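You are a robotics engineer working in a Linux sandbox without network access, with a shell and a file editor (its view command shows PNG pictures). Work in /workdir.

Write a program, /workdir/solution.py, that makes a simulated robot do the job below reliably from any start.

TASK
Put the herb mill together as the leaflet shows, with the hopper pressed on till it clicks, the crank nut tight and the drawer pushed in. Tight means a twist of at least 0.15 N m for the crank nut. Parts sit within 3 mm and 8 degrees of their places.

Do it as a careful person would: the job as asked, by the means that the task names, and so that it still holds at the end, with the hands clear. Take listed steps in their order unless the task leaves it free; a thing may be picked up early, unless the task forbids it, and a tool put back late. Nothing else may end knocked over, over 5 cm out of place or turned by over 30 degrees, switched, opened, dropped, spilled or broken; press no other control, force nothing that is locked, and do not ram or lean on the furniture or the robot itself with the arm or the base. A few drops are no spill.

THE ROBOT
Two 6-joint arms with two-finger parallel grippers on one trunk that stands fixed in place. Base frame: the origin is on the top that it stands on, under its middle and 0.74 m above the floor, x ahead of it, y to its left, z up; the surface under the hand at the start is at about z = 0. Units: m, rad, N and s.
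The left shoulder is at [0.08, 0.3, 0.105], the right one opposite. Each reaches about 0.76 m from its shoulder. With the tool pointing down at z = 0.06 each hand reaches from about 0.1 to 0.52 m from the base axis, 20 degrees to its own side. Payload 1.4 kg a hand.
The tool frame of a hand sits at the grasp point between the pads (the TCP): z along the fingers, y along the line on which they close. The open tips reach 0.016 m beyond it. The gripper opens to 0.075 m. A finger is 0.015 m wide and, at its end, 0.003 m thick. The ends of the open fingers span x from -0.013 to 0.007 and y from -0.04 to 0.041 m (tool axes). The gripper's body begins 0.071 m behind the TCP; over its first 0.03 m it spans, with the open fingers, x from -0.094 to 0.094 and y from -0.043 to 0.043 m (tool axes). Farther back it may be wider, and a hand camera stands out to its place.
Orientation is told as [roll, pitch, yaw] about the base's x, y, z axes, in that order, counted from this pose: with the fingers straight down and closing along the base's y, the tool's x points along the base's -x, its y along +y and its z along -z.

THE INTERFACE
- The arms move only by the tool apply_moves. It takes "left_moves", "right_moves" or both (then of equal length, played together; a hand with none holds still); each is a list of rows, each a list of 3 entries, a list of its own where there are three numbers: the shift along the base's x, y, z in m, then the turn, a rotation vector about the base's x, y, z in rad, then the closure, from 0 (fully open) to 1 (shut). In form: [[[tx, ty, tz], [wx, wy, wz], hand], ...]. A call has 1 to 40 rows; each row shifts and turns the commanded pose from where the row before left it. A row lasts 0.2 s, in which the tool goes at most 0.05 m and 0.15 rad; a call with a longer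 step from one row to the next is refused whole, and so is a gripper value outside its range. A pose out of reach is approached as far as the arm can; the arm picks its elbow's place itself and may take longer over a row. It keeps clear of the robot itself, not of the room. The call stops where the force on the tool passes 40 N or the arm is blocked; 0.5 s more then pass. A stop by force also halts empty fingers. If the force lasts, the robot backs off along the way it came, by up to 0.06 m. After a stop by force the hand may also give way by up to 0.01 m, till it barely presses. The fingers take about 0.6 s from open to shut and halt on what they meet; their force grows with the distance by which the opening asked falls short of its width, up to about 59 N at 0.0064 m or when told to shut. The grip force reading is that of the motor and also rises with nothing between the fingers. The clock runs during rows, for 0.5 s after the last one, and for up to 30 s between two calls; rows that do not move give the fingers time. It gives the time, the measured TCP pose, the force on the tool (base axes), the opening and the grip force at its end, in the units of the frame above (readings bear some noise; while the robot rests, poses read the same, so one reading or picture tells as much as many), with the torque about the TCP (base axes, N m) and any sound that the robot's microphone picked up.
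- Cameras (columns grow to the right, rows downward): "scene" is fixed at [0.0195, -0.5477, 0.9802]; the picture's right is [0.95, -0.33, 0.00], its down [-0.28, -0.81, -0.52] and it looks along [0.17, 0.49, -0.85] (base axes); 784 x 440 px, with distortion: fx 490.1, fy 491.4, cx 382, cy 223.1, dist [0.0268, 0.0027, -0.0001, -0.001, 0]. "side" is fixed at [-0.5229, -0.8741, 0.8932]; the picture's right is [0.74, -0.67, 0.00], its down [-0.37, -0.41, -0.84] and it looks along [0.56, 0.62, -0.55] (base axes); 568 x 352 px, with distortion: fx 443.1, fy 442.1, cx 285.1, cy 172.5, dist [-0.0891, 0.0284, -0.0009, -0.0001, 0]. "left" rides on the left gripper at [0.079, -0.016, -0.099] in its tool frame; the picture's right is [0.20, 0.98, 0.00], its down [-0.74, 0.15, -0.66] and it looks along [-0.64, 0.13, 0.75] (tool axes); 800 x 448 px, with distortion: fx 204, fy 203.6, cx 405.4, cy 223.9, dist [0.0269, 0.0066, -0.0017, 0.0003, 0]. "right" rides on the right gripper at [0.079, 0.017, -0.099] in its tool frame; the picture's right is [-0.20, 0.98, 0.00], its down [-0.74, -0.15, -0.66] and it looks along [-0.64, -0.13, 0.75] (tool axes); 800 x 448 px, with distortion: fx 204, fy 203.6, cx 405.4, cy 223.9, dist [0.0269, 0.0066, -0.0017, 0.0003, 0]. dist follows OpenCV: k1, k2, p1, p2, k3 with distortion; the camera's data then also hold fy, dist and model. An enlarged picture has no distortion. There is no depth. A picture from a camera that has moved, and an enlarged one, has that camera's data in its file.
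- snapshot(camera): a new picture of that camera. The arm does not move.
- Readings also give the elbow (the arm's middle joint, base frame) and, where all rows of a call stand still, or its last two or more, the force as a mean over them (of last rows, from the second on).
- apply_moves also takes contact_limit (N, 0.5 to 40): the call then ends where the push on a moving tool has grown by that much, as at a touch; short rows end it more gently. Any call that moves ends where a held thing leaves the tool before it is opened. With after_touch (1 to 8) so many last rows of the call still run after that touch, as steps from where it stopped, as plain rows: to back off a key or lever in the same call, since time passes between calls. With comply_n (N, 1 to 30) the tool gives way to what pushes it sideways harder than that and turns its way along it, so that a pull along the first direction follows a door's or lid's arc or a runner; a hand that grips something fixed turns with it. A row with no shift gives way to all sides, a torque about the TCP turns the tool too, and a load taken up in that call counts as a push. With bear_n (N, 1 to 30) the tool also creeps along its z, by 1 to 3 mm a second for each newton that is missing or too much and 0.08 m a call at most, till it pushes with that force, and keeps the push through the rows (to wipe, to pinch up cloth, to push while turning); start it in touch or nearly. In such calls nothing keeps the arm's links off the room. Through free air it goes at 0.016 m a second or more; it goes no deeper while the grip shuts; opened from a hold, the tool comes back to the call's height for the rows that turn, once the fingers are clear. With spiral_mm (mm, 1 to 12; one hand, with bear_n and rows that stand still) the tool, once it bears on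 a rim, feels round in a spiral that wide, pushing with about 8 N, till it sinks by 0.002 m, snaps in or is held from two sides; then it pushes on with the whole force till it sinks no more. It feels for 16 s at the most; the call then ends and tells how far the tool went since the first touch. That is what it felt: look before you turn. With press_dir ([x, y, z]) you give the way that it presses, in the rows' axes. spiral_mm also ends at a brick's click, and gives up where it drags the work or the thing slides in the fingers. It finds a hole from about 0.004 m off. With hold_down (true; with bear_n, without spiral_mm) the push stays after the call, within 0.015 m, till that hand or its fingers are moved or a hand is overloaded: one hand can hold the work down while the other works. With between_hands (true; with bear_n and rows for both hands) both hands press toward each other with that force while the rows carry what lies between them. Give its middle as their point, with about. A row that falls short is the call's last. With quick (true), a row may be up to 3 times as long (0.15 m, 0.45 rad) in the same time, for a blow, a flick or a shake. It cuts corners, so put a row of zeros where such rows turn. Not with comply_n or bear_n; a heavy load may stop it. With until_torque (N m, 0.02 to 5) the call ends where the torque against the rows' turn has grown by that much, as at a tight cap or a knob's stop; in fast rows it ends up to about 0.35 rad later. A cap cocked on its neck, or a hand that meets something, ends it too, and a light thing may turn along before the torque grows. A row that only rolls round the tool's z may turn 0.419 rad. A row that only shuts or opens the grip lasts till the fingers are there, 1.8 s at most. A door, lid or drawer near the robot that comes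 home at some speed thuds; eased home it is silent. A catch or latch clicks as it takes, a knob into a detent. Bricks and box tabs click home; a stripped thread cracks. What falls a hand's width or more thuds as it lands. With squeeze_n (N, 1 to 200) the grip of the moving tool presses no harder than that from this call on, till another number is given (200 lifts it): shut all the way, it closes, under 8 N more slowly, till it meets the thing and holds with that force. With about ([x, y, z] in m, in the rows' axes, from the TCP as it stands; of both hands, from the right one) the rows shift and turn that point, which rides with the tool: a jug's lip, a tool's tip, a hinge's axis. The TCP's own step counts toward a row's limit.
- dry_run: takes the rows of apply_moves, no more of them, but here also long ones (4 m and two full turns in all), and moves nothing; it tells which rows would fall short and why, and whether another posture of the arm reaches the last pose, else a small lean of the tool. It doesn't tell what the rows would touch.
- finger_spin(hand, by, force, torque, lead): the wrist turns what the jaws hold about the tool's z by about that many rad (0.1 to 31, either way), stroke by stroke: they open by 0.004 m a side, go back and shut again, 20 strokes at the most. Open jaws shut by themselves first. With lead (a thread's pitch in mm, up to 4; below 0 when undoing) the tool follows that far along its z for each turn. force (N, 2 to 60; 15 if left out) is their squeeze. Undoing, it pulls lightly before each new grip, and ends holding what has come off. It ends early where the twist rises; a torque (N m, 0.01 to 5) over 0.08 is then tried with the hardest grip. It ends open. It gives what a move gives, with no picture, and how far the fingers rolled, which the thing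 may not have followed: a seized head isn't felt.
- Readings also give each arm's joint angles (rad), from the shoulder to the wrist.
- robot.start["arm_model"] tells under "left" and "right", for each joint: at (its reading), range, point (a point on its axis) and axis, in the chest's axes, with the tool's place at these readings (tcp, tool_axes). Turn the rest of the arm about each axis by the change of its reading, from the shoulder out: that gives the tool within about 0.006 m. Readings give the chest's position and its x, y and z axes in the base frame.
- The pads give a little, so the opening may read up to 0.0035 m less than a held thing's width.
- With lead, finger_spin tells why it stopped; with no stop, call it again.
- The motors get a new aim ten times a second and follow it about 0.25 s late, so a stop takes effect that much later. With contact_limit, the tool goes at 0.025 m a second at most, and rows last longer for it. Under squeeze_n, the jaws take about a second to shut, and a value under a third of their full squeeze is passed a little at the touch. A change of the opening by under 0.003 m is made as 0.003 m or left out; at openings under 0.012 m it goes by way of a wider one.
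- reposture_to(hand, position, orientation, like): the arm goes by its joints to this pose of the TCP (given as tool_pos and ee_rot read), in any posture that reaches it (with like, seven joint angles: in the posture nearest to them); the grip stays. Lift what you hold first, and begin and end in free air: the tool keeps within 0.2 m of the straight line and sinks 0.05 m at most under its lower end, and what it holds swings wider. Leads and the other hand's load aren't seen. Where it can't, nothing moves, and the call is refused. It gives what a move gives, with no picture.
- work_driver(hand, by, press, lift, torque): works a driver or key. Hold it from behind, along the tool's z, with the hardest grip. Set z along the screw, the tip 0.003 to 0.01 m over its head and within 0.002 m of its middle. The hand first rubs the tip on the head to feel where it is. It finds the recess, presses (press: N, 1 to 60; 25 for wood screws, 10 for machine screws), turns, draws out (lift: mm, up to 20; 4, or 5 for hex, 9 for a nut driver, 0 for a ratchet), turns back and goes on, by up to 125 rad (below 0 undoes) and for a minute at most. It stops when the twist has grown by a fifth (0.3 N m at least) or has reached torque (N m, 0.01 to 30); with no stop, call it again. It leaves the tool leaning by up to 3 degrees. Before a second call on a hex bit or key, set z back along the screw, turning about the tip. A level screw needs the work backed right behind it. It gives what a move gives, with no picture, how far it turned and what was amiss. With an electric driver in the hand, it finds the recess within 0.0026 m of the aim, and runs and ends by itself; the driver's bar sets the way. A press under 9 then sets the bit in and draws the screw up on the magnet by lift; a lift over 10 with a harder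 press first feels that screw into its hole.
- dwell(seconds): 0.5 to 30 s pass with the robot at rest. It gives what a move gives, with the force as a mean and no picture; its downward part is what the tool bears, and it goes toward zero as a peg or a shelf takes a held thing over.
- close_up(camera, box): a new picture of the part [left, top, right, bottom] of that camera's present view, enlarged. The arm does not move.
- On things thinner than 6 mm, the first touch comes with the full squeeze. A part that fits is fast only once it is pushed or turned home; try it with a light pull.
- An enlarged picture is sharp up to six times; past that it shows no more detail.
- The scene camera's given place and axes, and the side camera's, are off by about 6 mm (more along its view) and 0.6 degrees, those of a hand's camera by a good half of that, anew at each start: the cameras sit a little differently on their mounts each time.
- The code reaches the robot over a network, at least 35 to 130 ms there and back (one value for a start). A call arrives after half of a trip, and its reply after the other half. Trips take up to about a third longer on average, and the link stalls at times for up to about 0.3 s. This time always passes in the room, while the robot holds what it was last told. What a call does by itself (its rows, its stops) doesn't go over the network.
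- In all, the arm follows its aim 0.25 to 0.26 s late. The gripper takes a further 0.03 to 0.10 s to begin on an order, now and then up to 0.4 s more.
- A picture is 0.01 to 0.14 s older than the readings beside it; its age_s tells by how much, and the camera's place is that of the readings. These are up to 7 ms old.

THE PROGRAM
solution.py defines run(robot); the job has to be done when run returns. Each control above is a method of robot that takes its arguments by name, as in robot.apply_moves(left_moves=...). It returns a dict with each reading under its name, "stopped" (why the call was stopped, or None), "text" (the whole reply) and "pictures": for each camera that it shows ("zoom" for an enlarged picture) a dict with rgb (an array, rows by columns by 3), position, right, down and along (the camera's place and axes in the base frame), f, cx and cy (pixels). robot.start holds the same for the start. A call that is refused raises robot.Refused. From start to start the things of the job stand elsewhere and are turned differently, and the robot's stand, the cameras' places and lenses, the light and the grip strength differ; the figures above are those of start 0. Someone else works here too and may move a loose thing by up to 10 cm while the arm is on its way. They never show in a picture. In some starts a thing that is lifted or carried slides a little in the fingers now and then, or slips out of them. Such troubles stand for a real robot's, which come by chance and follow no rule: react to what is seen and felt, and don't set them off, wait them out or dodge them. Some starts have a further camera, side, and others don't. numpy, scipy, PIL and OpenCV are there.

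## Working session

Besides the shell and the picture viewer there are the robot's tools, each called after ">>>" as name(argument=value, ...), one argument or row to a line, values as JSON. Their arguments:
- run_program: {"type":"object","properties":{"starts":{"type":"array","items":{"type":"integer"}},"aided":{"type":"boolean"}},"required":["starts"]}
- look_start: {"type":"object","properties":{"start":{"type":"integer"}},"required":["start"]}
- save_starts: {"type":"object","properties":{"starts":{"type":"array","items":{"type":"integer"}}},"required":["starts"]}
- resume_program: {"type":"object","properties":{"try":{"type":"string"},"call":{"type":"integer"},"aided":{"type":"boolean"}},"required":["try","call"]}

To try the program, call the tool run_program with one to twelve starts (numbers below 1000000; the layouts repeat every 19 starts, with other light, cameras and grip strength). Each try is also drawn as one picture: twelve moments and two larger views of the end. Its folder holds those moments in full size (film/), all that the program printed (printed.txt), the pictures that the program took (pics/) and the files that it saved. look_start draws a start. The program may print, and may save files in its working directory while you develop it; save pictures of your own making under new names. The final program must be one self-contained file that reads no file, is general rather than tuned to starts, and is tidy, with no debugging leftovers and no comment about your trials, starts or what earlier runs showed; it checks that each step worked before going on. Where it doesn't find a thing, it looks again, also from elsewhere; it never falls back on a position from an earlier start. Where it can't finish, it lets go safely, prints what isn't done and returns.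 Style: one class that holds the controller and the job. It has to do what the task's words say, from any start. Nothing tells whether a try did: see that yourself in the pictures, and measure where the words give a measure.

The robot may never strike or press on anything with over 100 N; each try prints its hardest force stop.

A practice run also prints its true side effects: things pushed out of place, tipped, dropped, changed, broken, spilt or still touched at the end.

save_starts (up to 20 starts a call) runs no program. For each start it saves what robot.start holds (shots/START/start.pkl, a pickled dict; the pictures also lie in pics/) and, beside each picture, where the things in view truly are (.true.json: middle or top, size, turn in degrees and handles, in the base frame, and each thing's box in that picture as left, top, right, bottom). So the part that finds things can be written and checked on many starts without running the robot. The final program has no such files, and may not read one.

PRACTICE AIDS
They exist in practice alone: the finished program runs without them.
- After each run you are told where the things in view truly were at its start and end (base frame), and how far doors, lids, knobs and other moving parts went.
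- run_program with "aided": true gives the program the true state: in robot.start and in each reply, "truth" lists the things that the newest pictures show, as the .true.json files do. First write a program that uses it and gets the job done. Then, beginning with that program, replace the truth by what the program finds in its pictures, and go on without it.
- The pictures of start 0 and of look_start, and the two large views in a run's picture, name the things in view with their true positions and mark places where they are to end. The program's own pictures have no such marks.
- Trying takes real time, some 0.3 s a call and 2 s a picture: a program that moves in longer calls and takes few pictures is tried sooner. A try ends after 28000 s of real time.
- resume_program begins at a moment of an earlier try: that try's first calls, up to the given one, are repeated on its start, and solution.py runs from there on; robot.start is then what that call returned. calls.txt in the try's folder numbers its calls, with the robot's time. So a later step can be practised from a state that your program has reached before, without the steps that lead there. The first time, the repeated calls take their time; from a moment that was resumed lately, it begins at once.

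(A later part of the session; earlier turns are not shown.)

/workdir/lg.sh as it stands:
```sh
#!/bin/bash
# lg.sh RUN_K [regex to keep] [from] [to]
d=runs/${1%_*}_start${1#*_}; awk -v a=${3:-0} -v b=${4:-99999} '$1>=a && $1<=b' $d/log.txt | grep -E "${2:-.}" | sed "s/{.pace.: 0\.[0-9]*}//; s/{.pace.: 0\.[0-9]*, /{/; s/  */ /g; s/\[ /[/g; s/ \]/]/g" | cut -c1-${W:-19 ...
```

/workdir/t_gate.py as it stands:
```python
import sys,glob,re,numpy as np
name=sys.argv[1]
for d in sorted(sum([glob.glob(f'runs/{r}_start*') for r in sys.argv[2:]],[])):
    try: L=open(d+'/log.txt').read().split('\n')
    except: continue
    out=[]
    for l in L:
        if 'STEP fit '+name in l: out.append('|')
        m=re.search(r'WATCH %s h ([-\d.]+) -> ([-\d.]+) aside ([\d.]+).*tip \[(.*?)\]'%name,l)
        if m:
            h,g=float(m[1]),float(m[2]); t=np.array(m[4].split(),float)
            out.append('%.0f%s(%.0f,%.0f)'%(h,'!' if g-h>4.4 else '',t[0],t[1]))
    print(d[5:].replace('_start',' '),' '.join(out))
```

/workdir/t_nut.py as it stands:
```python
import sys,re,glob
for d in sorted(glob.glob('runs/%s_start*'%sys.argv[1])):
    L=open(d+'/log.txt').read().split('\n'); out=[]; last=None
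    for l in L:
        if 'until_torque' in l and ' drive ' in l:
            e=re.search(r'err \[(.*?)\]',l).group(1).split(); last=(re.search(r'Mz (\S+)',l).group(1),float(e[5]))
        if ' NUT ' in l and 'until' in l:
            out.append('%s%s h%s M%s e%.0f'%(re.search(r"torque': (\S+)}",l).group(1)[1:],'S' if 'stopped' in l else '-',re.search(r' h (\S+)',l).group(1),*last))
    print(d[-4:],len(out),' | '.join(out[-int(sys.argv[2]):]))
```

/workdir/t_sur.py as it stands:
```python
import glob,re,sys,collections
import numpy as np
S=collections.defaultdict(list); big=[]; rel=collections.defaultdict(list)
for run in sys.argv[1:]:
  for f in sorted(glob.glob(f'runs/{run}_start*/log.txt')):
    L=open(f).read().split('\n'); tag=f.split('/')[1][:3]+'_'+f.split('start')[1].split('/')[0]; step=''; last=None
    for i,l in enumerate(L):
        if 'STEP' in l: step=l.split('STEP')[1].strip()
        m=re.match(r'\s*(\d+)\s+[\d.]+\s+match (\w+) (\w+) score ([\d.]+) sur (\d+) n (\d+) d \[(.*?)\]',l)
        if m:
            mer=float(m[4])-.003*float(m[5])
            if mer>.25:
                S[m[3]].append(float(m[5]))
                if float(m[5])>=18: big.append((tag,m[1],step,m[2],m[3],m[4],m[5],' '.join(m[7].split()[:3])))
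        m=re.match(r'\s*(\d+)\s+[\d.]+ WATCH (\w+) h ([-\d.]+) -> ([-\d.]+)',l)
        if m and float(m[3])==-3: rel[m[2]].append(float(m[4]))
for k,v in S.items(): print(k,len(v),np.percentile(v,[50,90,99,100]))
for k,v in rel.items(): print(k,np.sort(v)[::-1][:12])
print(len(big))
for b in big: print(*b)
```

>>> run_program(
  starts=[121,122,123,124,125,126,127,128,129,130,131,132],
)

```text
start 121: the program ran to its end; ended at 1286 s after 787 calls; force stops 0; side effects: none; picture: runs/050_start121/film.png
truly, at the start (base frame, m): mill base middle [0.341, -0.026, 0.035], turned 52.0 degrees; ring burr middle [0.425, 0.23, 0.02], turned 111.0 degrees; burr spindle middle [0.208, 0.227, 0.064], turned -129.0 degrees; bearing bush middle [0.173, -0.336, 0.018], turned 60.0 degrees; hopper lid middle [0.497, -0.423, 0.017], turned -31.0 degrees; mill crank middle [0.298, -0.46, 0.027], turned -79.0 degrees; mill drawer middle [0.253, 0.372, 0.027], turned 162.0 degrees; mill hopper middle [0.448, 0.349, 0.038], turned -173.0 degrees; crank nut middle [0.369, -0.234, 0.015], turned 34.0 degrees; parts board middle [0.358, 0.262, 0.009], turned -93.0 degrees; parts board middle [0.327, -0.318, 0.004], turned -93.0 degrees; washing tub middle [0.296, -0.785, 0.03], turned -90.0 degrees; tea towel middle [0.279, -0.804, 0.028], its own corners [[0.287, -0.705, 0.009], [0.387, -0.748, 0.005], [0.343, -0.804, 0.035], [0.163, -0.796, 0.005]], 17% lying open; leaflet middle [0.604, -0.042, 0.133], turned -93.0 degrees
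truly, at the end (base frame, m): mill base middle [0.341, -0.026, 0.035], turned 52.0 degrees; ring burr middle [0.332, -0.019, 0.07], turned 52.0 degrees; burr spindle middle [0.332, -0.018, 0.107], turned -134.0 degrees; bearing bush middle [0.332, -0.019, 0.106], turned 47.0 degrees; hopper lid middle [0.332, -0.019, 0.123], turned 49.0 degrees; mill crank middle [0.356, 0.012, 0.152], turned 51.0 degrees; mill drawer middle [0.348, -0.031, 0.031], turned 52.0 degrees; mill hopper middle [0.332, -0.019, 0.088], turned 137.0 degrees; crank nut middle [0.332, -0.018, 0.155], turned -16.0 degrees; parts board middle [0.327, -0.318, 0.004], turned -93.0 degrees; parts board middle [0.358, 0.262, 0.009], turned -93.0 degrees
The mill is put together.

start 122: the program ran to its end; ended at 1062 s after 645 calls; force stops 0; side effects: none; picture: runs/050_start122/film.png
truly, at the start (base frame, m): mill base middle [0.319, 0.085, 0.035], turned 127.0 degrees; ring burr middle [0.2, 0.302, 0.02], turned 7.0 degrees; burr spindle middle [0.469, -0.035, 0.056], turned 99.0 degrees; bearing bush middle [0.209, -0.306, 0.018], turned -117.0 degrees; hopper lid middle [0.248, -0.134, 0.019], turned -179.0 degrees; mill crank middle [0.256, -0.365, 0.025], turned 24.0 degrees; mill drawer middle [0.202, 0.458, 0.027], turned -44.0 degrees; mill hopper middle [0.418, 0.411, 0.038], turned 178.0 degrees; crank nut middle [0.364, -0.304, 0.015], turned 162.0 degrees; parts board middle [0.346, 0.358, 0.009], turned -90.0 degrees; parts board middle [0.346, -0.222, 0.004], turned -90.0 degrees; leaflet middle [0.607, 0.068, 0.133], turned -90.0 degrees; washing tub middle [0.296, -0.685, 0.03], turned -90.0 degrees; tea towel middle [0.279, -0.704, 0.028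], its own corners [[0.287, -0.605, 0.009], [0.387, -0.648, 0.005], [0.343, -0.704, 0.035], [0.163, -0.696, 0.005]], 17% lying open
truly, at the end (base frame, m): mill base middle [0.318, 0.085, 0.035], turned 127.0 degrees; ring burr middle [0.309, 0.078, 0.07], turned -52.0 degrees; burr spindle middle [0.309, 0.079, 0.107], turned -150.0 degrees; bearing bush middle [0.309, 0.078, 0.106], turned -113.0 degrees; hopper lid middle [0.309, 0.078, 0.123], turned -155.0 degrees; mill crank middle [0.286, 0.11, 0.152], turned 127.0 degrees; mill drawer middle [0.325, 0.091, 0.031], turned 128.0 degrees; mill hopper middle [0.309, 0.078, 0.088], turned 113.0 degrees; crank nut middle [0.309, 0.079, 0.155], turned -58.0 degrees; parts board middle [0.346, 0.358, 0.009], turned -90.0 degrees; parts board middle [0.346, -0.222, 0.004], turned -90.0 degrees; leaflet middle [0.607, 0.068, 0.133], turned -90.0 degrees
The mill is put together.

start 123: the program ran to its end; ended at 1232 s after 804 calls; force stops 0; side effects: none; picture: runs/050_start123/film.png
truly, at the start (base frame, m): mill base middle [0.362, 0.161, 0.035], turned 159.0 degrees; ring burr middle [0.386, 0.352, 0.02], turned -49.0 degrees; burr spindle middle [0.221, 0.257, 0.056], turned -163.0 degrees; bearing bush middle [0.206, 0.114, 0.01], turned -115.0 degrees; hopper lid middle [0.475, -0.232, 0.019], turned -14.0 degrees; mill crank middle [0.202, -0.184, 0.025], turned 169.0 degrees; mill drawer middle [0.211, 0.385, 0.027], turned -19.0 degrees; mill hopper middle [0.29, 0.565, 0.038], turned 151.0 degrees; crank nut middle [0.193, -0.077, 0.015], turned 53.0 degrees; parts board middle [0.377, 0.46, 0.009], turned -92.0 degrees; parts board middle [0.356, -0.119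, 0.004], turned -92.0 degrees; leaflet middle [0.628, 0.161, 0.133], turned -92.0 degrees; washing tub middle [0.296, -0.585, 0.03], turned -90.0 degrees; tea towel middle [0.279, -0.604, 0.028], its own corners [[0.287, -0.505, 0.009], [0.387, -0.548, 0.005], [0.343, -0.604, 0.035], [0.163, -0.596, 0.005]], 17% lying open
truly, at the end (base frame, m): mill base middle [0.362, 0.161, 0.035], turned 159.0 degrees; ring burr middle [0.358, 0.151, 0.07], turned -21.0 degrees; burr spindle middle [0.358, 0.15, 0.106], turned -116.0 degrees; bearing bush middle [0.358, 0.15, 0.106], turned -114.0 degrees; hopper lid middle [0.359, 0.15, 0.123], turned 70.0 degrees; mill crank middle [0.322, 0.164, 0.153], turned 159.0 degrees; mill drawer middle [0.366, 0.169, 0.031], turned 159.0 degrees; mill hopper middle [0.358, 0.15, 0.088], turned 66.0 degrees; crank nut middle [0.358, 0.15, 0.155], turned 77.0 degrees; parts board middle [0.377, 0.46, 0.009], turned -92.0 degrees; parts board middle [0.356, -0.119, 0.004], turned -92.0 degrees; washing tub middle [0.296, -0.585, 0.03], turned -90.0 degrees; tea towel middle [0.279, -0.604, 0.028], its own corners [[0.287, -0.505, 0.009], [0.387, -0.548, 0.005], [0.343, -0.604, 0.035], [0.163, -0.596, 0.005]], 17% lying open; leaflet middle [0.628, 0.161, 0.133], turned -92.0 degrees
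Trying to fit the lid: the lid is off its way.
The mill is put together.

start 124: the program ran to its end; ended at 1189 s after 777 calls; force stops 0; side effects: none; picture: runs/050_start124/film.png
truly, at the start (base frame, m): mill base middle [0.31, -0.113, 0.035], turned -165.0 degrees; ring burr middle [0.345, 0.063, 0.02], turned -71.0 degrees; burr spindle middle [0.616, 0.122, 0.01], turned 127.0 degrees; bearing bush middle [0.4, -0.526, 0.018], turned -90.0 degrees; hopper lid middle [0.433, -0.289, 0.019], turned 138.0 degrees; mill crank middle [0.239, -0.392, 0.025], turned 12.0 degrees; mill drawer middle [0.244, 0.265, 0.027], turned -54.0 degrees; mill hopper middle [0.525, 0.264, 0.038], turned -168.0 degrees; crank nut middle [0.325, -0.278, 0.015], turned -38.0 degrees; parts board middle [0.376, 0.162, 0.009], turned -91.0 degrees; parts board middle [0.364, -0.418, 0.004], turned -91.0 degrees; leaflet middle [0.631, -0.133, 0.133], turned -91.0 degrees
truly, at the end (base frame, m): mill base middle [0.31, -0.113, 0.035], turned -165.0 degrees; ring burr middle [0.313, -0.125, 0.07], turned -166.0 degrees; burr spindle middle [0.313, -0.125, 0.107], turned 99.0 degrees; bearing bush middle [0.313, -0.125, 0.106], turned -43.0 degrees; hopper lid middle [0.313, -0.125, 0.123], turned -133.0 degrees; mill crank middle [0.275, -0.135, 0.152], turned -166.0 degrees; mill drawer middle [0.309, -0.105, 0.031], turned -165.0 degrees; mill hopper middle [0.313, -0.125, 0.088], turned 138.0 degrees; crank nut middle [0.312, -0.126, 0.155], turned 33.0 degrees; parts board middle [0.364, -0.418, 0.004], turned -91.0 degrees; parts board middle [0.376, 0.162, 0.009], turned -91.0 degrees; leaflet middle [0.631, -0.133, 0.133], turned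 -91.0 degrees
The mill is put together.

start 125: the program ran to its end; ended at 1153 s after 754 calls; force stops 0; side effects: none; picture: runs/050_start125/film.png
truly, at the start (base frame, m): mill base middle [0.386, 0.041, 0.035], turned -91.0 degrees; ring burr middle [0.213, 0.197, 0.02], turned 139.0 degrees; burr spindle middle [0.232, -0.019, 0.056], turned -165.0 degrees; bearing bush middle [0.414, -0.167, 0.018], turned -22.0 degrees; hopper lid middle [0.206, -0.222, 0.019], turned -84.0 degrees; mill crank middle [0.496, -0.392, 0.025], turned -28.0 degrees; mill drawer middle [0.258, 0.372, 0.027], turned 81.0 degrees; mill hopper middle [0.381, 0.198, 0.038], turned 48.0 degrees; crank nut middle [0.486, -0.259, 0.015], turned 34.0 degrees; parts board middle [0.355, 0.321, 0.009], turned -89.0 degrees; parts board middle [0.364, -0.26, 0.004], turned -89.0 degrees; leaflet middle [0.621, 0.035, 0.133], turned -89.0 degrees; washing tub middle [0.296, -0.685, 0.03], turned -90.0 degrees; tea towel middle [0.279, -0.704, 0.028], its own corners [[0.287, -0.605, 0.009], [0.387, -0.648, 0.005], [0.343, -0.704, 0.035], [0.163, -0.696, 0.005]], 17% lying open
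truly, at the end (base frame, m): mill base middle [0.387, 0.041, 0.035], turned -91.0 degrees; ring burr middle [0.398, 0.04, 0.07], turned 90.0 degrees; burr spindle middle [0.399, 0.04, 0.107], turned 84.0 degrees; bearing bush middle [0.398, 0.04, 0.106], turned 31.0 degrees; hopper lid middle [0.399, 0.04, 0.123], turned -29.0 degrees; mill crank middle [0.398, 0.001, 0.152], turned -91.0 degrees; mill drawer middle [0.378, 0.041, 0.031], turned -91.0 degrees; mill hopper middle [0.399, 0.041, 0.088], turned 31.0 degrees; crank nut middle [0.399, 0.039, 0.155], turned -160.0 degrees; parts board middle [0.364, -0.26, 0.004], turned -89.0 degrees; parts board middle [0.355, 0.321, 0.009], turned -89.0 degrees
Trying to fit the bush: the bush isn't well in the hand.
The mill is put together.

start 126: the program ran to its end; ended at 1128 s after 760 calls; force stops 0; side effects: none; picture: runs/050_start126/film.png
truly, at the start (base frame, m): mill base middle [0.34, 0.043, 0.035], turned -18.0 degrees; ring burr middle [0.358, 0.212, 0.02], turned -16.0 degrees; burr spindle middle [0.251, 0.429, 0.064], turned 47.0 degrees; bearing bush middle [0.353, -0.055, 0.01], turned 127.0 degrees; hopper lid middle [0.428, -0.21, 0.019], turned 137.0 degrees; mill crank middle [0.2, -0.187, 0.025], turned 109.0 degrees; mill drawer middle [0.507, 0.49, 0.027], turned 67.0 degrees; mill hopper middle [0.505, 0.361, 0.038], turned -171.0 degrees; crank nut middle [0.219, -0.277, 0.015], turned -83.0 degrees; parts board middle [0.346, -0.238, 0.004], turned -92.0 degrees; parts board middle [0.371, 0.342, 0.009], turned -92.0 degrees; leaflet middle [0.62, 0.041, 0.133], turned -92.0 degrees; washing tub middle [0.296, -0.685, 0.03], turned -90.0 degrees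; tea towel middle [0.279, -0.704, 0.028], its own corners [[0.287, -0.605, 0.009], [0.387, -0.648, 0.005], [0.343, -0.704, 0.035], [0.163, -0.696, 0.005]], 17% lying open
truly, at the end (base frame, m): mill base middle [0.34, 0.043, 0.035], turned -18.0 degrees; ring burr middle [0.344, 0.054, 0.07], turned -17.0 degrees; burr spindle middle [0.345, 0.055, 0.107], turned 157.0 degrees; bearing bush middle [0.344, 0.055, 0.106], turned -34.0 degrees; hopper lid middle [0.345, 0.055, 0.123], turned 168.0 degrees; mill crank middle [0.383, 0.045, 0.152], turned -15.0 degrees; mill drawer middle [0.338, 0.035, 0.031], turned -18.0 degrees; mill hopper middle [0.344, 0.055, 0.088], turned 145.0 degrees; crank nut middle [0.346, 0.055, 0.155], turned 125.0 degrees; parts board middle [0.371, 0.342, 0.009], turned -92.0 degrees; parts board middle [0.346, -0.238, 0.004], turned -92.0 degrees
The mill is put together.

start 127: the program ran to its end; ended at 1287 s after 871 calls; force stops 0; side effects: none; picture: runs/050_start127/film.png
truly, at the start (base frame, m): mill base middle [0.373, 0.257, 0.035], turned -88.0 degrees; ring burr middle [0.263, 0.638, 0.02], turned 75.0 degrees; burr spindle middle [0.259, 0.378, 0.056], turned -27.0 degrees; bearing bush middle [0.169, 0.117, 0.018], turned 51.0 degrees; hopper lid middle [0.366, 0.065, 0.019], turned 9.0 degrees; mill crank middle [0.414, -0.043, 0.025], turned -138.0 degrees; mill drawer middle [0.162, 0.652, 0.027], turned -164.0 degrees; mill hopper middle [0.461, 0.594, 0.038], turned 174.0 degrees; crank nut middle [0.193, -0.083, 0.015], turned -14.0 degrees; leaflet middle [0.578, 0.281, 0.133], turned -91.0 degrees; washing tub middle [0.296, -0.485, 0.03], turned -90.0 degrees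; tea towel middle [0.279, -0.504, 0.028], its own corners [[0.287, -0.405, 0.009], [0.387, -0.448, 0.005], [0.343, -0.504, 0.035], [0.163, -0.496, 0.005]], 17% lying open; parts board middle [0.32, 0.574, 0.009], turned -91.0 degrees; parts board middle [0.314, -0.006, 0.004], turned -91.0 degrees
truly, at the end (base frame, m): mill base middle [0.373, 0.257, 0.035], turned -88.0 degrees; ring burr middle [0.385, 0.258, 0.07], turned 93.0 degrees; burr spindle middle [0.385, 0.256, 0.107], turned -87.0 degrees; bearing bush middle [0.385, 0.257, 0.106], turned 130.0 degrees; hopper lid middle [0.385, 0.257, 0.123], turned 33.0 degrees; mill crank middle [0.388, 0.217, 0.152], turned -86.0 degrees; mill drawer middle [0.364, 0.256, 0.031], turned -88.0 degrees; mill hopper middle [0.385, 0.257, 0.088], turned 135.0 degrees; crank nut middle [0.385, 0.256, 0.155], turned -109.0 degrees; tea towel middle [0.279, -0.504, 0.028], its own corners [[0.287, -0.405, 0.009], [0.387, -0.448, 0.005], [0.343, -0.504, 0.035], [0.163, -0.496, 0.005]], 17% lying open; washing tub middle [0.296, -0.485, 0.03], turned -90.0 degrees; leaflet middle [0.581, 0.276, 0.133], turned -91.0 degrees; parts board middle [0.32, 0.574, 0.009], turned -91.0 degrees; parts board middle [0.314, -0.006, 0.004], turned -91.0 degrees
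The mill is put together.

start 128: the program ran to its end; ended at 1302 s after 813 calls; force stops 0; side effects: none; picture: runs/050_start128/film.png
truly, at the start (base frame, m): mill base middle [0.355, 0.085, 0.035], turned 61.0 degrees; ring burr middle [0.386, 0.301, 0.02], turned 145.0 degrees; burr spindle middle [0.588, 0.33, 0.01], turned -52.0 degrees; bearing bush middle [0.393, -0.289, 0.018], turned -111.0 degrees; hopper lid middle [0.385, -0.379, 0.017], turned 6.0 degrees; mill crank middle [0.182, -0.271, 0.025], turned -52.0 degrees; mill drawer middle [0.196, 0.175, 0.023], turned 5.0 degrees; mill hopper middle [0.398, 0.399, 0.038], turned -174.0 degrees; crank nut middle [0.298, -0.054, 0.007], turned -107.0 degrees; parts board middle [0.346, 0.358, 0.009], turned -90.0 degrees; parts board middle [0.346, -0.222, 0.004], turned -90.0 degrees; leaflet middle [0.607, 0.068, 0.133], turned -90.0 degrees; washing tub middle [0.296, -0.685, 0.03], turned -90.0 degrees; tea towel middle [0.279, -0.704, 0.028], its own corners [[0.287, -0.605, 0.009], [0.387, -0.648, 0.005], [0.343, -0.704, 0.035], [0.163, -0.696, 0.005]], 17% lying open
truly, at the end (base frame, m): mill base middle [0.355, 0.085, 0.035], turned 61.0 degrees; ring burr middle [0.345, 0.091, 0.07], turned 61.0 degrees; burr spindle middle [0.345, 0.091, 0.107], turned 146.0 degrees; bearing bush middle [0.345, 0.091, 0.106], turned -92.0 degrees; hopper lid middle [0.345, 0.091, 0.123], turned 91.0 degrees; mill crank middle [0.365, 0.124, 0.153], turned 58.0 degrees; mill drawer middle [0.362, 0.08, 0.031], turned 61.0 degrees; mill hopper middle [0.345, 0.091, 0.088], turned 133.0 degrees; crank nut middle [0.345, 0.092, 0.155], turned -8.0 degrees; parts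 board middle [0.346, 0.358, 0.009], turned -90.0 degrees; parts board middle [0.346, -0.222, 0.004], turned -90.0 degrees
The mill is put together.

start 129: the program ran to its end; ended at 1392 s after 960 calls; force stops 0; side effects: none; picture: runs/050_start129/film.png
truly, at the start (base frame, m): mill base middle [0.328, 0.051, 0.035], turned 146.0 degrees; ring burr middle [0.203, 0.197, 0.018], turned 82.0 degrees; burr spindle middle [0.408, 0.228, 0.064], turned 95.0 degrees; bearing bush middle [0.191, -0.102, 0.018], turned 22.0 degrees; hopper lid middle [0.352, -0.135, 0.019], turned -87.0 degrees; mill crank middle [0.317, -0.275, 0.025], turned -84.0 degrees; mill drawer middle [0.186, 0.414, 0.027], turned 120.0 degrees; mill hopper middle [0.362, 0.435, 0.038], turned -96.0 degrees; crank nut middle [0.37, -0.289, 0.015], turned 58.0 degrees; parts board middle [0.346, 0.358, 0.009], turned -90.0 degrees; parts board middle [0.346, -0.222, 0.004], turned -90.0 degrees; leaflet middle [0.607, 0.068, 0.133], turned -90.0 degrees; washing tub middle [0.296, -0.685, 0.03], turned -90.0 degrees; tea towel middle [0.279, -0.704, 0.028], its own corners [[0.287, -0.605, 0.009], [0.387, -0.648, 0.005], [0.343, -0.704, 0.035], [0.163, -0.696, 0.005]], 17% lying open
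truly, at the end (base frame, m): mill base middle [0.262, 0.057, 0.035], turned 138.0 degrees; ring burr middle [0.254, 0.048, 0.07], turned 138.0 degrees; burr spindle middle [0.253, 0.049, 0.107], turned -41.0 degrees; bearing bush middle [0.253, 0.049, 0.106], turned 4.0 degrees; hopper lid middle [0.253, 0.048, 0.123], turned -53.0 degrees; mill crank middle [0.223, 0.073, 0.152], turned 141.0 degrees; mill drawer middle [0.268, 0.063, 0.031], turned 138.0 degrees; mill hopper middle [0.254, 0.048, 0.088], turned -173.0 degrees; crank nut middle [0.252, 0.049, 0.155], turned -64.0 degrees; parts board middle [0.346, 0.358, 0.009], turned -90.0 degrees; parts board middle [0.346, -0.222, 0.004], turned -90.0 degrees; leaflet middle [0.607, 0.068, 0.133], turned -90.0 degrees
Trying to fit the ring: the left arm was stopped in row 5 (left hand): the held thing left the tool; the commanded pose is now the measured one.
Trying to fit the crank: the crank won't go in.
The mill is put together.

start 130: the program ran to its end; ended at 1265 s after 802 calls; force stops 0; side effects: none; picture: runs/050_start130/film.png
truly, at the start (base frame, m): mill base middle [0.382, 0.106, 0.035], turned 74.0 degrees; ring burr middle [0.231, 0.238, 0.02], turned 67.0 degrees; burr spindle middle [0.455, 0.34, 0.064], turned -174.0 degrees; bearing bush middle [0.444, -0.216, 0.018], turned -111.0 degrees; hopper lid middle [0.216, -0.296, 0.019], turned 109.0 degrees; mill crank middle [0.396, -0.341, 0.025], turned 144.0 degrees; mill drawer middle [0.184, 0.401, 0.027], turned -86.0 degrees; mill hopper middle [0.41, 0.488, 0.038], turned -31.0 degrees; crank nut middle [0.469, -0.261, 0.015], turned -63.0 degrees; parts board middle [0.347, -0.21, 0.004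], turned -89.0 degrees; parts board middle [0.341, 0.37, 0.009], turned -89.0 degrees; washing tub middle [0.296, -0.685, 0.03], turned -90.0 degrees; leaflet middle [0.605, 0.083, 0.133], turned -89.0 degrees; tea towel middle [0.279, -0.704, 0.028], its own corners [[0.287, -0.605, 0.009], [0.387, -0.648, 0.005], [0.343, -0.704, 0.035], [0.163, -0.696, 0.005]], 17% lying open
truly, at the end (base frame, m): mill base middle [0.289, 0.076, 0.035], turned 30.0 degrees; ring burr middle [0.283, 0.087, 0.07], turned 31.0 degrees; burr spindle middle [0.283, 0.087, 0.107], turned -63.0 degrees; bearing bush middle [0.283, 0.086, 0.106], turned -95.0 degrees; hopper lid middle [0.283, 0.086, 0.123], turned 106.0 degrees; mill crank middle [0.316, 0.107, 0.153], turned 31.0 degrees; mill drawer middle [0.294, 0.069, 0.031], turned 30.0 degrees; mill hopper middle [0.283, 0.086, 0.088], turned -94.0 degrees; crank nut middle [0.284, 0.087, 0.155], turned 54.0 degrees; parts board middle [0.341, 0.37, 0.009], turned -89.0 degrees; parts board middle [0.347, -0.21, 0.004], turned -89.0 degrees
Trying to fit the ring: the base isn't where it was.
The mill is put together.

start 131: the program ran to its end; ended at 1136 s after 705 calls; force stops 0; side effects: none; picture: runs/050_start131/film.png
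truly, at the start (base frame, m): mill base middle [0.398, 0.09, 0.035], turned 77.0 degrees; ring burr middle [0.239, 0.049, 0.012], turned 24.0 degrees; burr spindle middle [0.167, 0.134, 0.056], turned 29.0 degrees; bearing bush middle [0.491, -0.229, 0.018], turned 43.0 degrees; hopper lid middle [0.203, -0.193, 0.019], turned -176.0 degrees; mill crank middle [0.398, -0.364, 0.024], turned -33.0 degrees; mill drawer middle [0.323, 0.287, 0.027], turned 75.0 degrees; mill hopper middle [0.495, 0.464, 0.038], turned -170.0 degrees; crank nut middle [0.297, -0.097, 0.015], turned 65.0 degrees; parts board middle [0.374, 0.373, 0.009], turned -92.0 degrees; parts board middle [0.359, -0.207, 0.004], turned -91.0 degrees; leaflet middle [0.628, 0.076, 0.133], turned -91.0 degrees; washing tub middle [0.296, -0.685, 0.03], turned -90.0 degrees; tea towel middle [0.279, -0.704, 0.028], its own corners [[0.287, -0.605, 0.009], [0.387, -0.648, 0.005], [0.343, -0.704, 0.035], [0.163, -0.696, 0.005]], 17% lying open
truly, at the end (base frame, m): mill base middle [0.393, 0.088, 0.035], turned 30.0 degrees; ring burr middle [0.387, 0.099, 0.07], turned 30.0 degrees; burr spindle middle [0.388, 0.099, 0.107], turned 34.0 degrees; bearing bush middle [0.387, 0.099, 0.106], turned 88.0 degrees; hopper lid middle [0.387, 0.099, 0.123], turned -115.0 degrees; mill crank middle [0.419, 0.122, 0.152], turned 36.0 degrees; mill drawer middle [0.398, 0.081, 0.031], turned 30.0 degrees; mill hopper middle [0.387, 0.099, 0.088], turned 134.0 degrees; crank nut middle [0.388, 0.1, 0.155], turned 13.0 degrees; parts board middle [0.359, -0.207, 0.004], turned -91.0 degrees; parts board middle [0.374, 0.373, 0.009], turned -92.0 degrees
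The mill is put together.

start 132: the program ran to its end; ended at 1176 s after 768 calls; force stops 0; side effects: none; picture: runs/050_start132/film.png
truly, at the start (base frame, m): mill base middle [0.371, 0.096, 0.035], turned 103.0 degrees; ring burr middle [0.308, 0.259, 0.02], turned 102.0 degrees; burr spindle middle [0.313, -0.03, 0.056], turned -159.0 degrees; bearing bush middle [0.202, -0.289, 0.018], turned -115.0 degrees; hopper lid middle [0.19, -0.08, 0.016], turned 12.0 degrees; mill crank middle [0.413, -0.372, 0.025], turned 84.0 degrees; mill drawer middle [0.21, 0.392, 0.027], turned -39.0 degrees; mill hopper middle [0.439, 0.485, 0.038], turned -22.0 degrees; crank nut middle [0.251, -0.264, 0.015], turned -79.0 degrees; parts board middle [0.33, 0.363, 0.009], turned -89.0 degrees; parts board middle [0.344, -0.217, 0.004], turned -89.0 degrees; leaflet middle [0.598, 0.079, 0.133], turned -89.0 degrees; washing tub middle [0.296, -0.685, 0.03], turned -90.0 degrees; tea towel middle [0.279, -0.704, 0.028], its own corners [[0.287, -0.605, 0.009], [0.387, -0.648, 0.005], [0.343, -0.704, 0.035], [0.163, -0.696, 0.005]], 17% lying open
truly, at the end (base frame, m): mill base middle [0.363, 0.1, 0.035], turned 143.0 degrees; ring burr middle [0.356, 0.09, 0.07], turned 142.0 degrees; burr spindle middle [0.355, 0.09, 0.107], turned 138.0 degrees; bearing bush middle [0.355, 0.09, 0.106], turned -71.0 degrees; hopper lid middle [0.356, 0.09, 0.123], turned 60.0 degrees; mill crank middle [0.324, 0.113, 0.152], turned 142.0 degrees; mill drawer middle [0.369, 0.106, 0.031], turned 143.0 degrees; mill hopper middle [0.356, 0.09, 0.088], turned -67.0 degrees; crank nut middle [0.354, 0.09, 0.155], turned 118.0 degrees; parts board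 middle [0.33, 0.363, 0.009], turned -89.0 degrees; parts board middle [0.344, -0.217, 0.004], turned -89.0 degrees; leaflet middle [0.598, 0.079, 0.133], turned -89.0 degrees
The mill is put together.
```

```bash
cd /workdir; python3 t_nut.py 050 3 | cut -c1-150; grep -H "heard" runs/050_start*/log.txt | sed 's/runs.050_start//; s/.log.txt//' | cut -c1-70 | grep -v snap; python3 t_gate.py lid 050 | cut -c1-200; for k in 123 125 129 130; do W=150 ./lg.sh 050_$k 'SETB'; done; python3 t_sur.py 050 | head -18
```

```text
t121 21 .25- h-0.2 M0.14 e13 | .25S h-0.6 M0.04 e1804 | .25S h-0.6 M0.08 e695
t122 21 .25- h0.8 M0.1 e0 | .25S h0.5 M-0.02 e937 | .25S h0.5 M0.02 e760
t123 23 .25- h0.4 M0.16 e11 | .25S h0.1 M-0.15 e1439 | .25S h0.2 M-0.12 e843
t124 24 .25- h0.0 M0.15 e12 | .25S h-0.2 M0.08 e822 | .25S h-0.2 M-0.18 e842
t125 23 .25- h0.4 M0.15 e1 | .25S h0.1 M-0.03 e1766 | .25S h0.1 M-0.16 e881
t126 23 .25- h0.3 M0.35 e17 | .25S h0.0 M-0.09 e1766 | .25S h0.1 M-0.01 e847
t127 37 .25- h-1.0 M0.16 e5 | .25S h-1.0 M-0.06 e794 | .25S h-0.8 M-0.15 e662
t128 23 .25- h0.4 M0.13 e-6 | .25S h0.2 M-0.06 e146 | .25S h0.1 M-0.12 e852
t129 25 .25- h0.2 M0.13 e-6 | .25S h-0.1 M-0.15 e377 | .25S h-0.0 M-0.2 e872
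t130 20 .25- h0.5 M0.1 e-2 | .25S h0.3 M-0.04 e26 | .25S h0.2 M-0.07 e873
t131 22 .25- h0.2 M0.11 e3 | .25S h-0.1 M-0.24 e1044 | .25S h-0.1 M0.12 e705
t132 21 .25- h0.3 M0.17 e12 | .25S h0.0 M-0.02 e1847 | .25S h0.0 M-0.07 e774
129: 824 1190.5 REPLY ['heard: pop', 'stopped in row 22 (right hand): 
130: 710 1116.0 REPLY ['heard: pop', 'stopped in row 4 (right hand): t
050 121 | 62(-1,0) 53(-1,1) 44(-1,1) 33(-1,1) 24(0,1) 22(0,1) 13(1,1) -3(0,1)
050 122 | 62!(1,2) 53(1,2) 44(1,2) 33(1,2) 33(1,2) 24(1,2) 22(1,2) 22(1,2) 22(1,2) 13(1,2) -3!(1,2)
050 123 | 62(-0,-0) 53(-0,-0) 55(0,-1) 44(0,-1) 33(0,-0) | 62!(0,2) 53(0,2) 53(1,2) 44(1,2) 33(1,2) 33(1,2) 39(1,2) 39(1,3) 24(1,2) 22(0,2) 13!(0,2) 12!(-0,2) 24(-1,2) 26(-1,2) 26(-1,2) 13(-1,2) -3!(-
050 124 | 62!(1,-1) 53(1,-1) 44(1,-1) 33(0,-1) 35(0,-1) 24(1,-2) 22(1,-2) 22(1,-2) 22(2,-2) 22(2,-2) 13(2,-2) -3(2,-2)
050 125 | 62!(-0,-1) 53(-0,-1) 44(-0,-1) 33(-0,-1) 33(-0,-1) 24(1,-1) 22(1,-1) 13(1,-1) -3(1,-1)
050 126 | 62!(-1,-0) 53(-1,-0) 57(-1,-0) 59(-1,-0) 44(-2,0) 33(-1,1) 24(-2,2) 22(-2,2) 26(-2,2) 13!(-2,2) 12!(-2,3) 24(-2,3) 24(-2,3) 13!(-2,4) 12!(-2,4) 24(-2,4) 26(-2,4) 28(-2,4) 28(-1,4) 13!(-1,5) 
050 127 | 62!(0,-1) 53(1,-1) 44(1,-1) 33(1,-1) 33(1,-2) 24(2,-1) 22(2,-2) 25(3,-2) 31(3,-1) 13(2,-1) -3!(3,-0)
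050 128 | 62!(2,2) 53(2,2) 53(2,2) 44(2,2) 33(2,2) 24(2,2) 22(2,2) 26(2,2) 32(2,2) 37(2,2) 13(2,2) -3!(1,2)
050 129 | 62!(1,-1) 53(1,-1) 55(1,-1) 61(1,-1) 44(1,-1) 33(1,-1) 35(1,-2) 35(1,-2) 35(2,-1) 24(1,-1) 22(1,-0) 24(1,-0) 24(1,-1) 24(1,-1) 13(1,-0) -3(2,-0)
050 130 | 62(-1,-0) 53(-1,-0) 55!(-1,0) 63(-1,0) 44(-1,0) 33(-1,1) 35(-1,1) 24(-1,1) 22(-2,2) 22(-2,2) 22(-2,2) 22(-2,2) 13!(-1,2) 12!(-0,2) 24(-1,2) 24(-1,2) 24(-1,2) 26(-1,2) 13(-1,2) -3(-1,2)
050 131 | 62(-1,1) 53(-1,1) 44(-2,1) 33(-2,1) 33(-2,0) 33(-2,0) 33(-2,0) 24(-2,-0) 22(-2,0) 13(-2,-0) -3!(-3,-0)
050 132 | 62!(0,2) 53(0,2) 44(0,2) 33(0,2) 33(0,2) 33(1,2) 33(0,2) 24(0,3) 22(-1,3) 22(-1,3) 22(-1,3) 22(-2,3) 13(-2,4) -3!(-1,4)
 324 389.1 SETBACK fit lid Setback('the lid is off its way') ['fit', 'insert', 'pass_gate', 'steer', 'watch', 'watch']
 238 324.7 SETBACK fit bush Setback("the bush isn't well in the hand") ['fit', 'pick', 'check_hold']
 80 175.4 SETBACK fit ring Setback('the left arm was stopped in row 5 (left hand): the held thing left the tool; the commanded pose is now the measure
 518 604.5 SETBACK fit crank Setback("the crank won't go in") ['fit', 'insert', 'pass_gate']
 106 207.7 SETBACK fit ring Setback("the base isn't where it was") ['fit', 'insert', 'bring']
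left 12 [5.   7.   8.78 9.  ]
right 12 [ 3.   6.9 15.9 17. ]
bench 156 [ 1.  4.  7. 12.]
ring 513 [ 1.    3.    7.88 24.  ]
base 1123 [ 1.    5.   11.78 19.  ]
spindle 1476 [ 2.    7.   15.25 26.  ]
hopper 621 [ 2. 10. 21. 31.]
bush 536 [ 2.  8. 20. 25.]
lid 523 [ 1.  7. 16. 28.]
crank 1489 [ 3.   11.   19.12 25.  ]
nut 720 [ 1.  3. 10. 23.]
drawer 258 [ 1.  4. 11. 28.]
ring [ 1.   0.2 -0.   0.  -0.1 -0.1 -0.1 -0.1 -0.2 -0.2 -0.2 -0.4]
spindle [-0.9 -1.7 -1.9 -1.9 -1.9 -1.9 -2.  -2.  -2.1 -2.3 -2.3 -2.5]
hopper [2.4 2.  1.3 1.1 0.8 0.6 0.5 0.5 0.4 0.3 0.3 0.1]
bush [ 1.9  0.8  0.8  0.4  0.4  0.3  0.1  0.1  0.  -0.1 -0.2 -0.5]
lid [4.9 3.9 2.3 2.2 2.  1.6 1.5 1.1 0.9 0.9 0.8 0.8]
crank [ 0.4  0.3  0.2 -0.4 -0.8 -0.9 -1.  -1.  -1.1 -1.1 -1.2 -1.3]
```

```bash
cd /workdir && W=130 ./lg.sh 050_129 'heard|STEP|SETB|FREE|KEY' 380 999| cut -c1-130; W=130 ./lg.sh 050_130 'heard|STEP' 600 999; W=180 ./lg.sh 050_123 'match|drive|WATCH' 316 324 | cut -c1-170; python3 t_gate.py lid 050 | grep 126 | cut -c180-400
```

```text
 430 512.1 STEP fit crank
 436 518.4 KEY spindle best 171 at 31 of 53, median 43
 518 604.5 SETBACK fit crank Setback("the crank won't go in") ['fit', 'insert', 'pass_gate']
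 518 604.5 FREE left None gap 32.1
 518 604.5 FREE right crank gap 21.3
 537 643.5 STEP fit crank
 543 648.8 KEY spindle best 146 at 25 of 53, median 72
 591 699.4 STEP fit nut
 656 768.1 STEP tighten_nut
 824 1190.5 REPLY ['heard: pop', 'stopped in row 22 (right hand): the torque grew by the amount asked; the commanded pose is now t
 863 1264.0 STEP press_hopper
 878 1288.6 REPLY ['heard: snap']
 880 1292.3 STEP fit drawer
 921 1334.1 STEP push_drawer
 934 1350.5 STEP set_upright
 957 1382.5 STEP press_hopper
 957 1382.5 FREE left None gap 0.0
 958 1384.8 FREE right None gap 35.2
 710 1116.0 REPLY ['heard: pop', 'stopped in row 4 (right hand): the torque grew by the amount asked; the commanded pose is now th
 725 1140.6 STEP press_hopper
 734 1156.3 REPLY ['heard: snap']
 736 1160.1 STEP fit drawer
 779 1222.6 STEP push_drawer
 795 1248.4 STEP set_upright
 799 1254.6 STEP press_hopper
 316 386.0 drive right by [0. 0.8 -10.5] to [350.8 150.7 184.8] err [-0.3 -1.3 -4.1 -5. 5.5 0.3] dq [-1.6 -1.8 15. -6. -2.7 -0.1] F [2.4 6.5 2.6] Mz 0.01 {'free': False}
 317 386.0 match right spindle score 0.68 sur 2 n 41 d [-3.2 -2.2 2.1 5.1 6.4 0.] sd [1.5 1.3 1.6 8.4 8.4 20.3] px/mm 7.6
 317 386.0 match right lid score 0.41 sur 0 n 287 d [0.1 0.1 -0.2 -5.6 -0.8 0.8] sd [0.6 0.8 0.8 13.8 11.1 59.5] px/mm 7.3
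 318 386.0 match left spindle score 0.77 sur 3 n 75 d [-4.4 4.2 2. 11.3 -4.5 -0.8] sd [0.7 0.6 0.3 7.1 7.5 19.9] px/mm 4.0
 318 386.0 match left lid score 0.35 sur 5 n 268 d [-0.7 -0. 0.9 8. 1.9 -2.1] sd [0.7 0.7 0.5 5.2 5.1 59.8] px/mm 4.6
 318 386.0 match left lid score 0.41 sur 2 n 271 d [-2.4 2.1 2.1 20.7 -6.9 0.5] sd [3.1 3.1 3. 25.5 25.5 64.8] px/mm 4.7
 318 386.0 WATCH lid h 43.7 -> 40.1 aside 0.6 off [-0. -0.4 -3.6 -5.5 6.5 0.5] sd [0.3 0.3 0.2 7.2 7.6 62.8] gap 24.1 tip [0.4 -0.6 162.1] yaw 38
 319 387.4 drive right by [-0.3 0.1 -6.9] to [350.5 150.6 174.3] err [-0.5 -2.2 -3.9 -6.8 8.8 0.8] dq [-3. -1.5 12. -0. -5.4 -0.1] F [5. 6.4 2.1] Mz 0.06 {'free': False}
 320 387.4 match right spindle score 0.69 sur 2 n 42 d [-0.7 -0.3 1.7 6.4 1.1 -0.3] sd [1.5 1.3 1.5 8.5 8.6 20.3] px/mm 7.5
 320 387.4 match right lid score 0.41 sur 0 n 285 d [0. 0. -0.2 -5.8 1.4 1.] sd [0.6 0.8 0.8 13.8 11.1 59.7] px/mm 7.3
 321 387.4 match left spindle score 0.67 sur 1 n 25 d [-2.7 3.1 1.7 8.6 -7.9 -0.2] sd [0.7 0.6 0.3 6.8 7. 19.9] px/mm 4.0
 321 387.4 match left lid score 0.33 sur 7 n 266 d [-0.1 0.2 1.2 8.8 0.8 -1.4] sd [0.7 0.7 0.5 5.2 5.1 59.9] px/mm 4.6
 321 387.4 match left lid score 0.36 sur 2 n 272 d [-1.6 2. 2.4 19.2 -13. 0.3] sd [3.1 3.1 3. 25.5 25.5 64.9] px/mm 4.6
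 321 387.4 WATCH lid h 33.2 -> 29.1 aside 1.3 off [-0.2 -1. -4.1 -8.5 12. 0.9] sd [0.3 0.3 0.3 7.3 7.4 62.9] gap 24.1 tip [0.3 -0.5 162.2] yaw 38
 322 389.1 drive right by [-0.1 0.8 6.] to [350.6 150.6 176.3] err [3.4 4.5 13.4 37.2 -18. 0.7] dq [-3. -5.1 -22.1 -13.7 -5.9 1.6] F [0.8 0.4 -2.2] Mz 0.05 {'free': np.Fa
 323 389.1 match right spindle score 0.81 sur 4 n 76 d [-2.7 -1.6 1.1 14.3 -6.1 0.1] sd [1.1 1.1 1.3 8.3 8.2 20.2] px/mm 5.7
 323 389.1 match right lid score 0.40 sur 0 n 285 d [0.1 0. -0.2 -5.8 -1.2 1.2] sd [0.6 0.8 0.8 13.8 11.2 59.8] px/mm 5.1
 324 389.1 match left spindle score 0.72 sur 5 n 84 d [-4.7 3.4 1.5 0.8 -1.7 -0.1] sd [0.7 0.6 0.4 7.1 7.3 19.9] px/mm 3.4
 324 389.1 match left lid score 0.34 sur 3 n 277 d [-1.2 0.9 0.4 5.7 -5.5 3.3] sd [0.7 0.6 0.4 5.3 5.4 60.] px/mm 3.9
 324 389.1 match left lid score 0.41 sur 3 n 278 d [-3.5 3.1 1.3 13.3 -10.9 1.1] sd [3.1 3.1 3. 25.5 25.6 65.] px/mm 4.0
) 28(-1,4) 13!(-1,5) 12!(-1,5) 25(-0,5) 27(-0,5) 29(-0,6) 31(-1,6) 13!(-0,6) 12(-0,5) -3!(-2,3)
```

```bash
cd /workdir && python3 t_gate.py crank 050 | cut -c1-330; W=200 ./lg.sh 050_129 'WATCH' 440 518 | cut -c1-160
```

```text
050 121 | 38!(0,-0) 28(0,-0) 28(0,-0) 20!(1,-1) 18!(1,-0) 32(1,-0) 34(1,-0) 34(1,-0) 36(1,-0) 20(1,0) 14(1,0) 14(1,-0) 14(1,0) 19(1,-0) 6(1,-1) -3(1,-0)
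050 122 | 38!(-0,0) 28(0,0) 28(0,0) 28(0,0) 28(0,0) 20(0,1) 14(0,1) 6(-0,1) -3(0,0)
050 123 | 38!(0,2) 28(0,2) 28(0,2) 28(0,2) 33(0,2) 20(0,3) 14(0,2) 16(1,2) 16(1,2) 6(0,2) -3(0,2)
050 124 | 38!(0,-1) 28(0,-1) 28(0,-1) 20(0,-1) 14(0,-1) 6(1,-2) -3(0,-2)
050 125 | 38!(-1,0) 28(-1,0) 28!(-1,0) 36(-1,0) 20(-1,1) 14(-0,1) 6(0,1) -3(-0,1)
050 126 | 38!(0,2) 28(0,2) 28(0,2) 20(-0,2) 14(-0,2) 14(-0,1) 6(-0,1) -3(-0,1)
050 127 | 38!(0,-0) 28(0,-0) 28(0,-0) 28(0,-0) 28(0,-0) 20(-0,-0) 14(0,-0) 19(-0,-1) 19(0,-1) 19(0,-1) 6(1,-0) -3(0,0)
050 128 | 38!(0,0) 28(0,0) 33(0,0) 20(0,1) 14(0,1) 18(1,1) 18(0,1) 18(1,1) 6(1,2) -3(1,1)
050 129 | 38!(2,0) 28(2,0) 28(2,0) 20!(2,-0) 18!(2,0) 31(2,-0) 33(2,-0) 20!(2,-1) 18!(3,-1) 31(3,-1) 33(2,-1) 35(2,-1) 37(2,-1) 20!(2,-1) 18!(2,-1) 31(2,-1) 33(2,-1) 35(2,-1) 38(2,-0) 20!(2,-1) 18!(2,-1) | 38!(1,1) 28(1,1) 28(1,1) 28(1,1) 28(1,1) 20(1,1) 14(1,1) 6(1,1) -3(0,1)
050 130 | 38!(0,1) 28(0,1) 28(0,1) 20(0,1) 14(0,1) 18(0,1) 23(-0,2) 27(-0,2) 6(-0,2) -3(-0,2)
050 131 | 38!(-0,1) 28(-0,2) 28(-0,2) 28!(-0,2) 36(-0,2) 20(-0,2) 14(-0,2) 14(-1,2) 16(-1,2) 16(-1,1) 6(-1,1) -3(-0,1)
050 132 | 38!(-0,1) 28(-0,1) 35(0,1) 35(0,1) 37(0,1) 20(0,1) 14(0,1) 20(0,0) 20(1,1) 20(1,1) 6(1,1) -3(1,1)
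 458 554.2 WATCH crank h 37.5 -> 42.0 aside 5.7 off [-1.9 -4.6 4.6 -28.3 22.9 7.2] sd [0.6 1.2 0.6 12.1 8.1 21.9] gap 21.3 tip [1.8 0.3 162.9] yaw -18
 461 556.2 WATCH crank h 28.5 -> 29.3 aside 1.9 off [0.5 -1.6 0.8 -6.5 -2. -4.7] sd [0.5 1.2 0.7 10.9 7.8 16.5] gap 21.3 tip [2. 0.2 162.9] yaw -18
 464 557.8 WATCH crank h 28.5 -> 27.1 aside 0.4 off [-0.3 0. -1.4 -4.3 -3.3 -0.2] sd [0.5 1.1 0.7 10.1 7.3 14.1] gap 21.3 tip [2.1 0.2 162.9] yaw -18
 467 559.1 WATCH crank h 19.5 -> 26.1 aside 1.0 off [-0.2 0.5 6.6 18.2 -9.7 -0.8] sd [0.5 1.1 0.7 10.1 8.1 20.6] gap 21.3 tip [2. -0.5 162.9] yaw -17
 470 565.4 WATCH crank h 18.5 -> 25.9 aside 2.8 off [1.2 2.1 7.4 21.6 -9.9 -3.6] sd [0.5 1.1 0.7 10. 8.4 21.7] gap 21.3 tip [2.4 0.5 162.9] yaw -17
 473 566.8 WATCH crank h 30.9 -> 27.6 aside 1.5 off [0.9 0.7 -3.4 -12.7 5.5 11.9] sd [0.5 1.2 0.7 10. 8.7 21.6] gap 21.3 tip [2.2 -0.3 162.9] yaw -17
 476 568.4 WATCH crank h 32.9 -> 30.1 aside 0.4 off [0.1 0.2 -2.8 -7.2 7.6 1.] sd [0.5 1.1 0.7 9.2 8. 16.3] gap 21.3 tip [2.1 -0.3 162.9] yaw -17
 479 569.9 WATCH crank h 19.5 -> 25.8 aside 0.7 off [0.5 0. 6.3 8.9 -8.7 -4.4] sd [0.5 1.1 0.7 9.4 8.6 20.9] gap 21.3 tip [2.3 -1.1 162.9] yaw -17
 482 576.3 WATCH crank h 18.5 -> 26.2 aside 4.1 off [1.8 2.9 7.7 30.1 -7.7 -9.] sd [0.5 1.1 0.7 9.5 8.8 21.7] gap 21.3 tip [2.8 -0.8 162.8] yaw -17
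 485 577.9 WATCH crank h 31.2 -> 25.4 aside 2.8 off [2.4 -0.1 -5.9 -14.8 4. 15.2] sd [0.5 1.2 0.7 9.7 9.1 21.6] gap 21.3 tip [2.6 -0.7 162.9] yaw -17
 488 579.5 WATCH crank h 33.2 -> 29.7 aside 2.5 off [1.8 -1.3 -3.5 -11. 1.5 -1.8] sd [0.5 1.1 0.7 9.6 9. 20.2] gap 21.3 tip [2.4 -0.8 162.9] yaw -17
 491 580.9 WATCH crank h 35.2 -> 33.3 aside 1.3 off [1.1 -0.4 -1.9 -3.1 1.8 -2.8] sd [0.5 1.1 0.7 8.9 8.2 15.5] gap 21.3 tip [2.2 -0.7 162.8] yaw -17
 494 582.2 WATCH crank h 37.2 -> 38.8 aside 1.0 off [0.5 -0.8 1.6 0.8 -0.6 -1.3] sd [0.5 1.1 0.7 8.4 7.6 13.] gap 21.3 tip [2. -0.6 162.8] yaw -17
 497 583.9 WATCH crank h 19.5 -> 25.8 aside 2.6 off [-2.1 -1.1 6.3 4.5 -0.6 7.] sd [0.5 1.1 0.7 8.9 8.4 20.8] gap 21.3 tip [2.1 -1.4 162.8] yaw -18
 500 590.4 WATCH crank h 18.5 -> 25.6 aside 3.3 off [1.8 2.2 7. 25.3 -8. -1.3] sd [0.5 1.1 0.7 9.1 8.7 21.5] gap 21.3 tip [2.1 -1. 162.8] yaw -18
 503 591.8 WATCH crank h 30.6 -> 25.4 aside 1.5 off [1. 0. -5.1 -12.6 6.2 -14.2] sd [0.5 1.2 0.8 9.3 8.9 21.6] gap 21.3 tip [2.4 -1. 162.8] yaw -17
 506 593.3 WATCH crank h 32.6 -> 28.5 aside 1.9 off [-0.6 -1.6 -4.1 -10.3 7.5 -0.1] sd [0.5 1.1 0.7 9.4 9. 20.8] gap 21.3 tip [2.3 -1. 162.8] yaw -17
 509 594.9 WATCH crank h 34.6 -> 36.4 aside 1.7 off [0.4 -1.5 1.9 -2.8 -4.3 5.2] sd [0.5 1.1 0.7 8.7 8.1 15.6] gap 21.3 tip [2.1 -0.7 162.8] yaw -17
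 512 596.5 WATCH crank h 38.4 -> 33.3 aside 1.7 off [0.7 1.2 -5.1 -13.3 6. 1.7] sd [0.3 0.4 0.3 8.2 7.5 13.1] gap 21.3 tip [1.8 -0.5 162.7] yaw -17
 515 598.1 WATCH crank h 19.5 -> 25.8 aside 1.4 off [-0.5 0.9 6.3 18.6 -8.6 4.7] sd [0.4 0.9 0.6 8.7 8.4 20.8] gap 21.3 tip [1.8 -1. 162.7] yaw -17
 518 604.5 WATCH crank h 18.5 -> 25.7 aside 2.1 off [0.6 1.7 7.2 19. -4.3 8.3] sd [0.4 0.9 0.6 9. 8.7 21.8] gap 21.3 tip [2.1 -1.1 162.6] yaw -18
```

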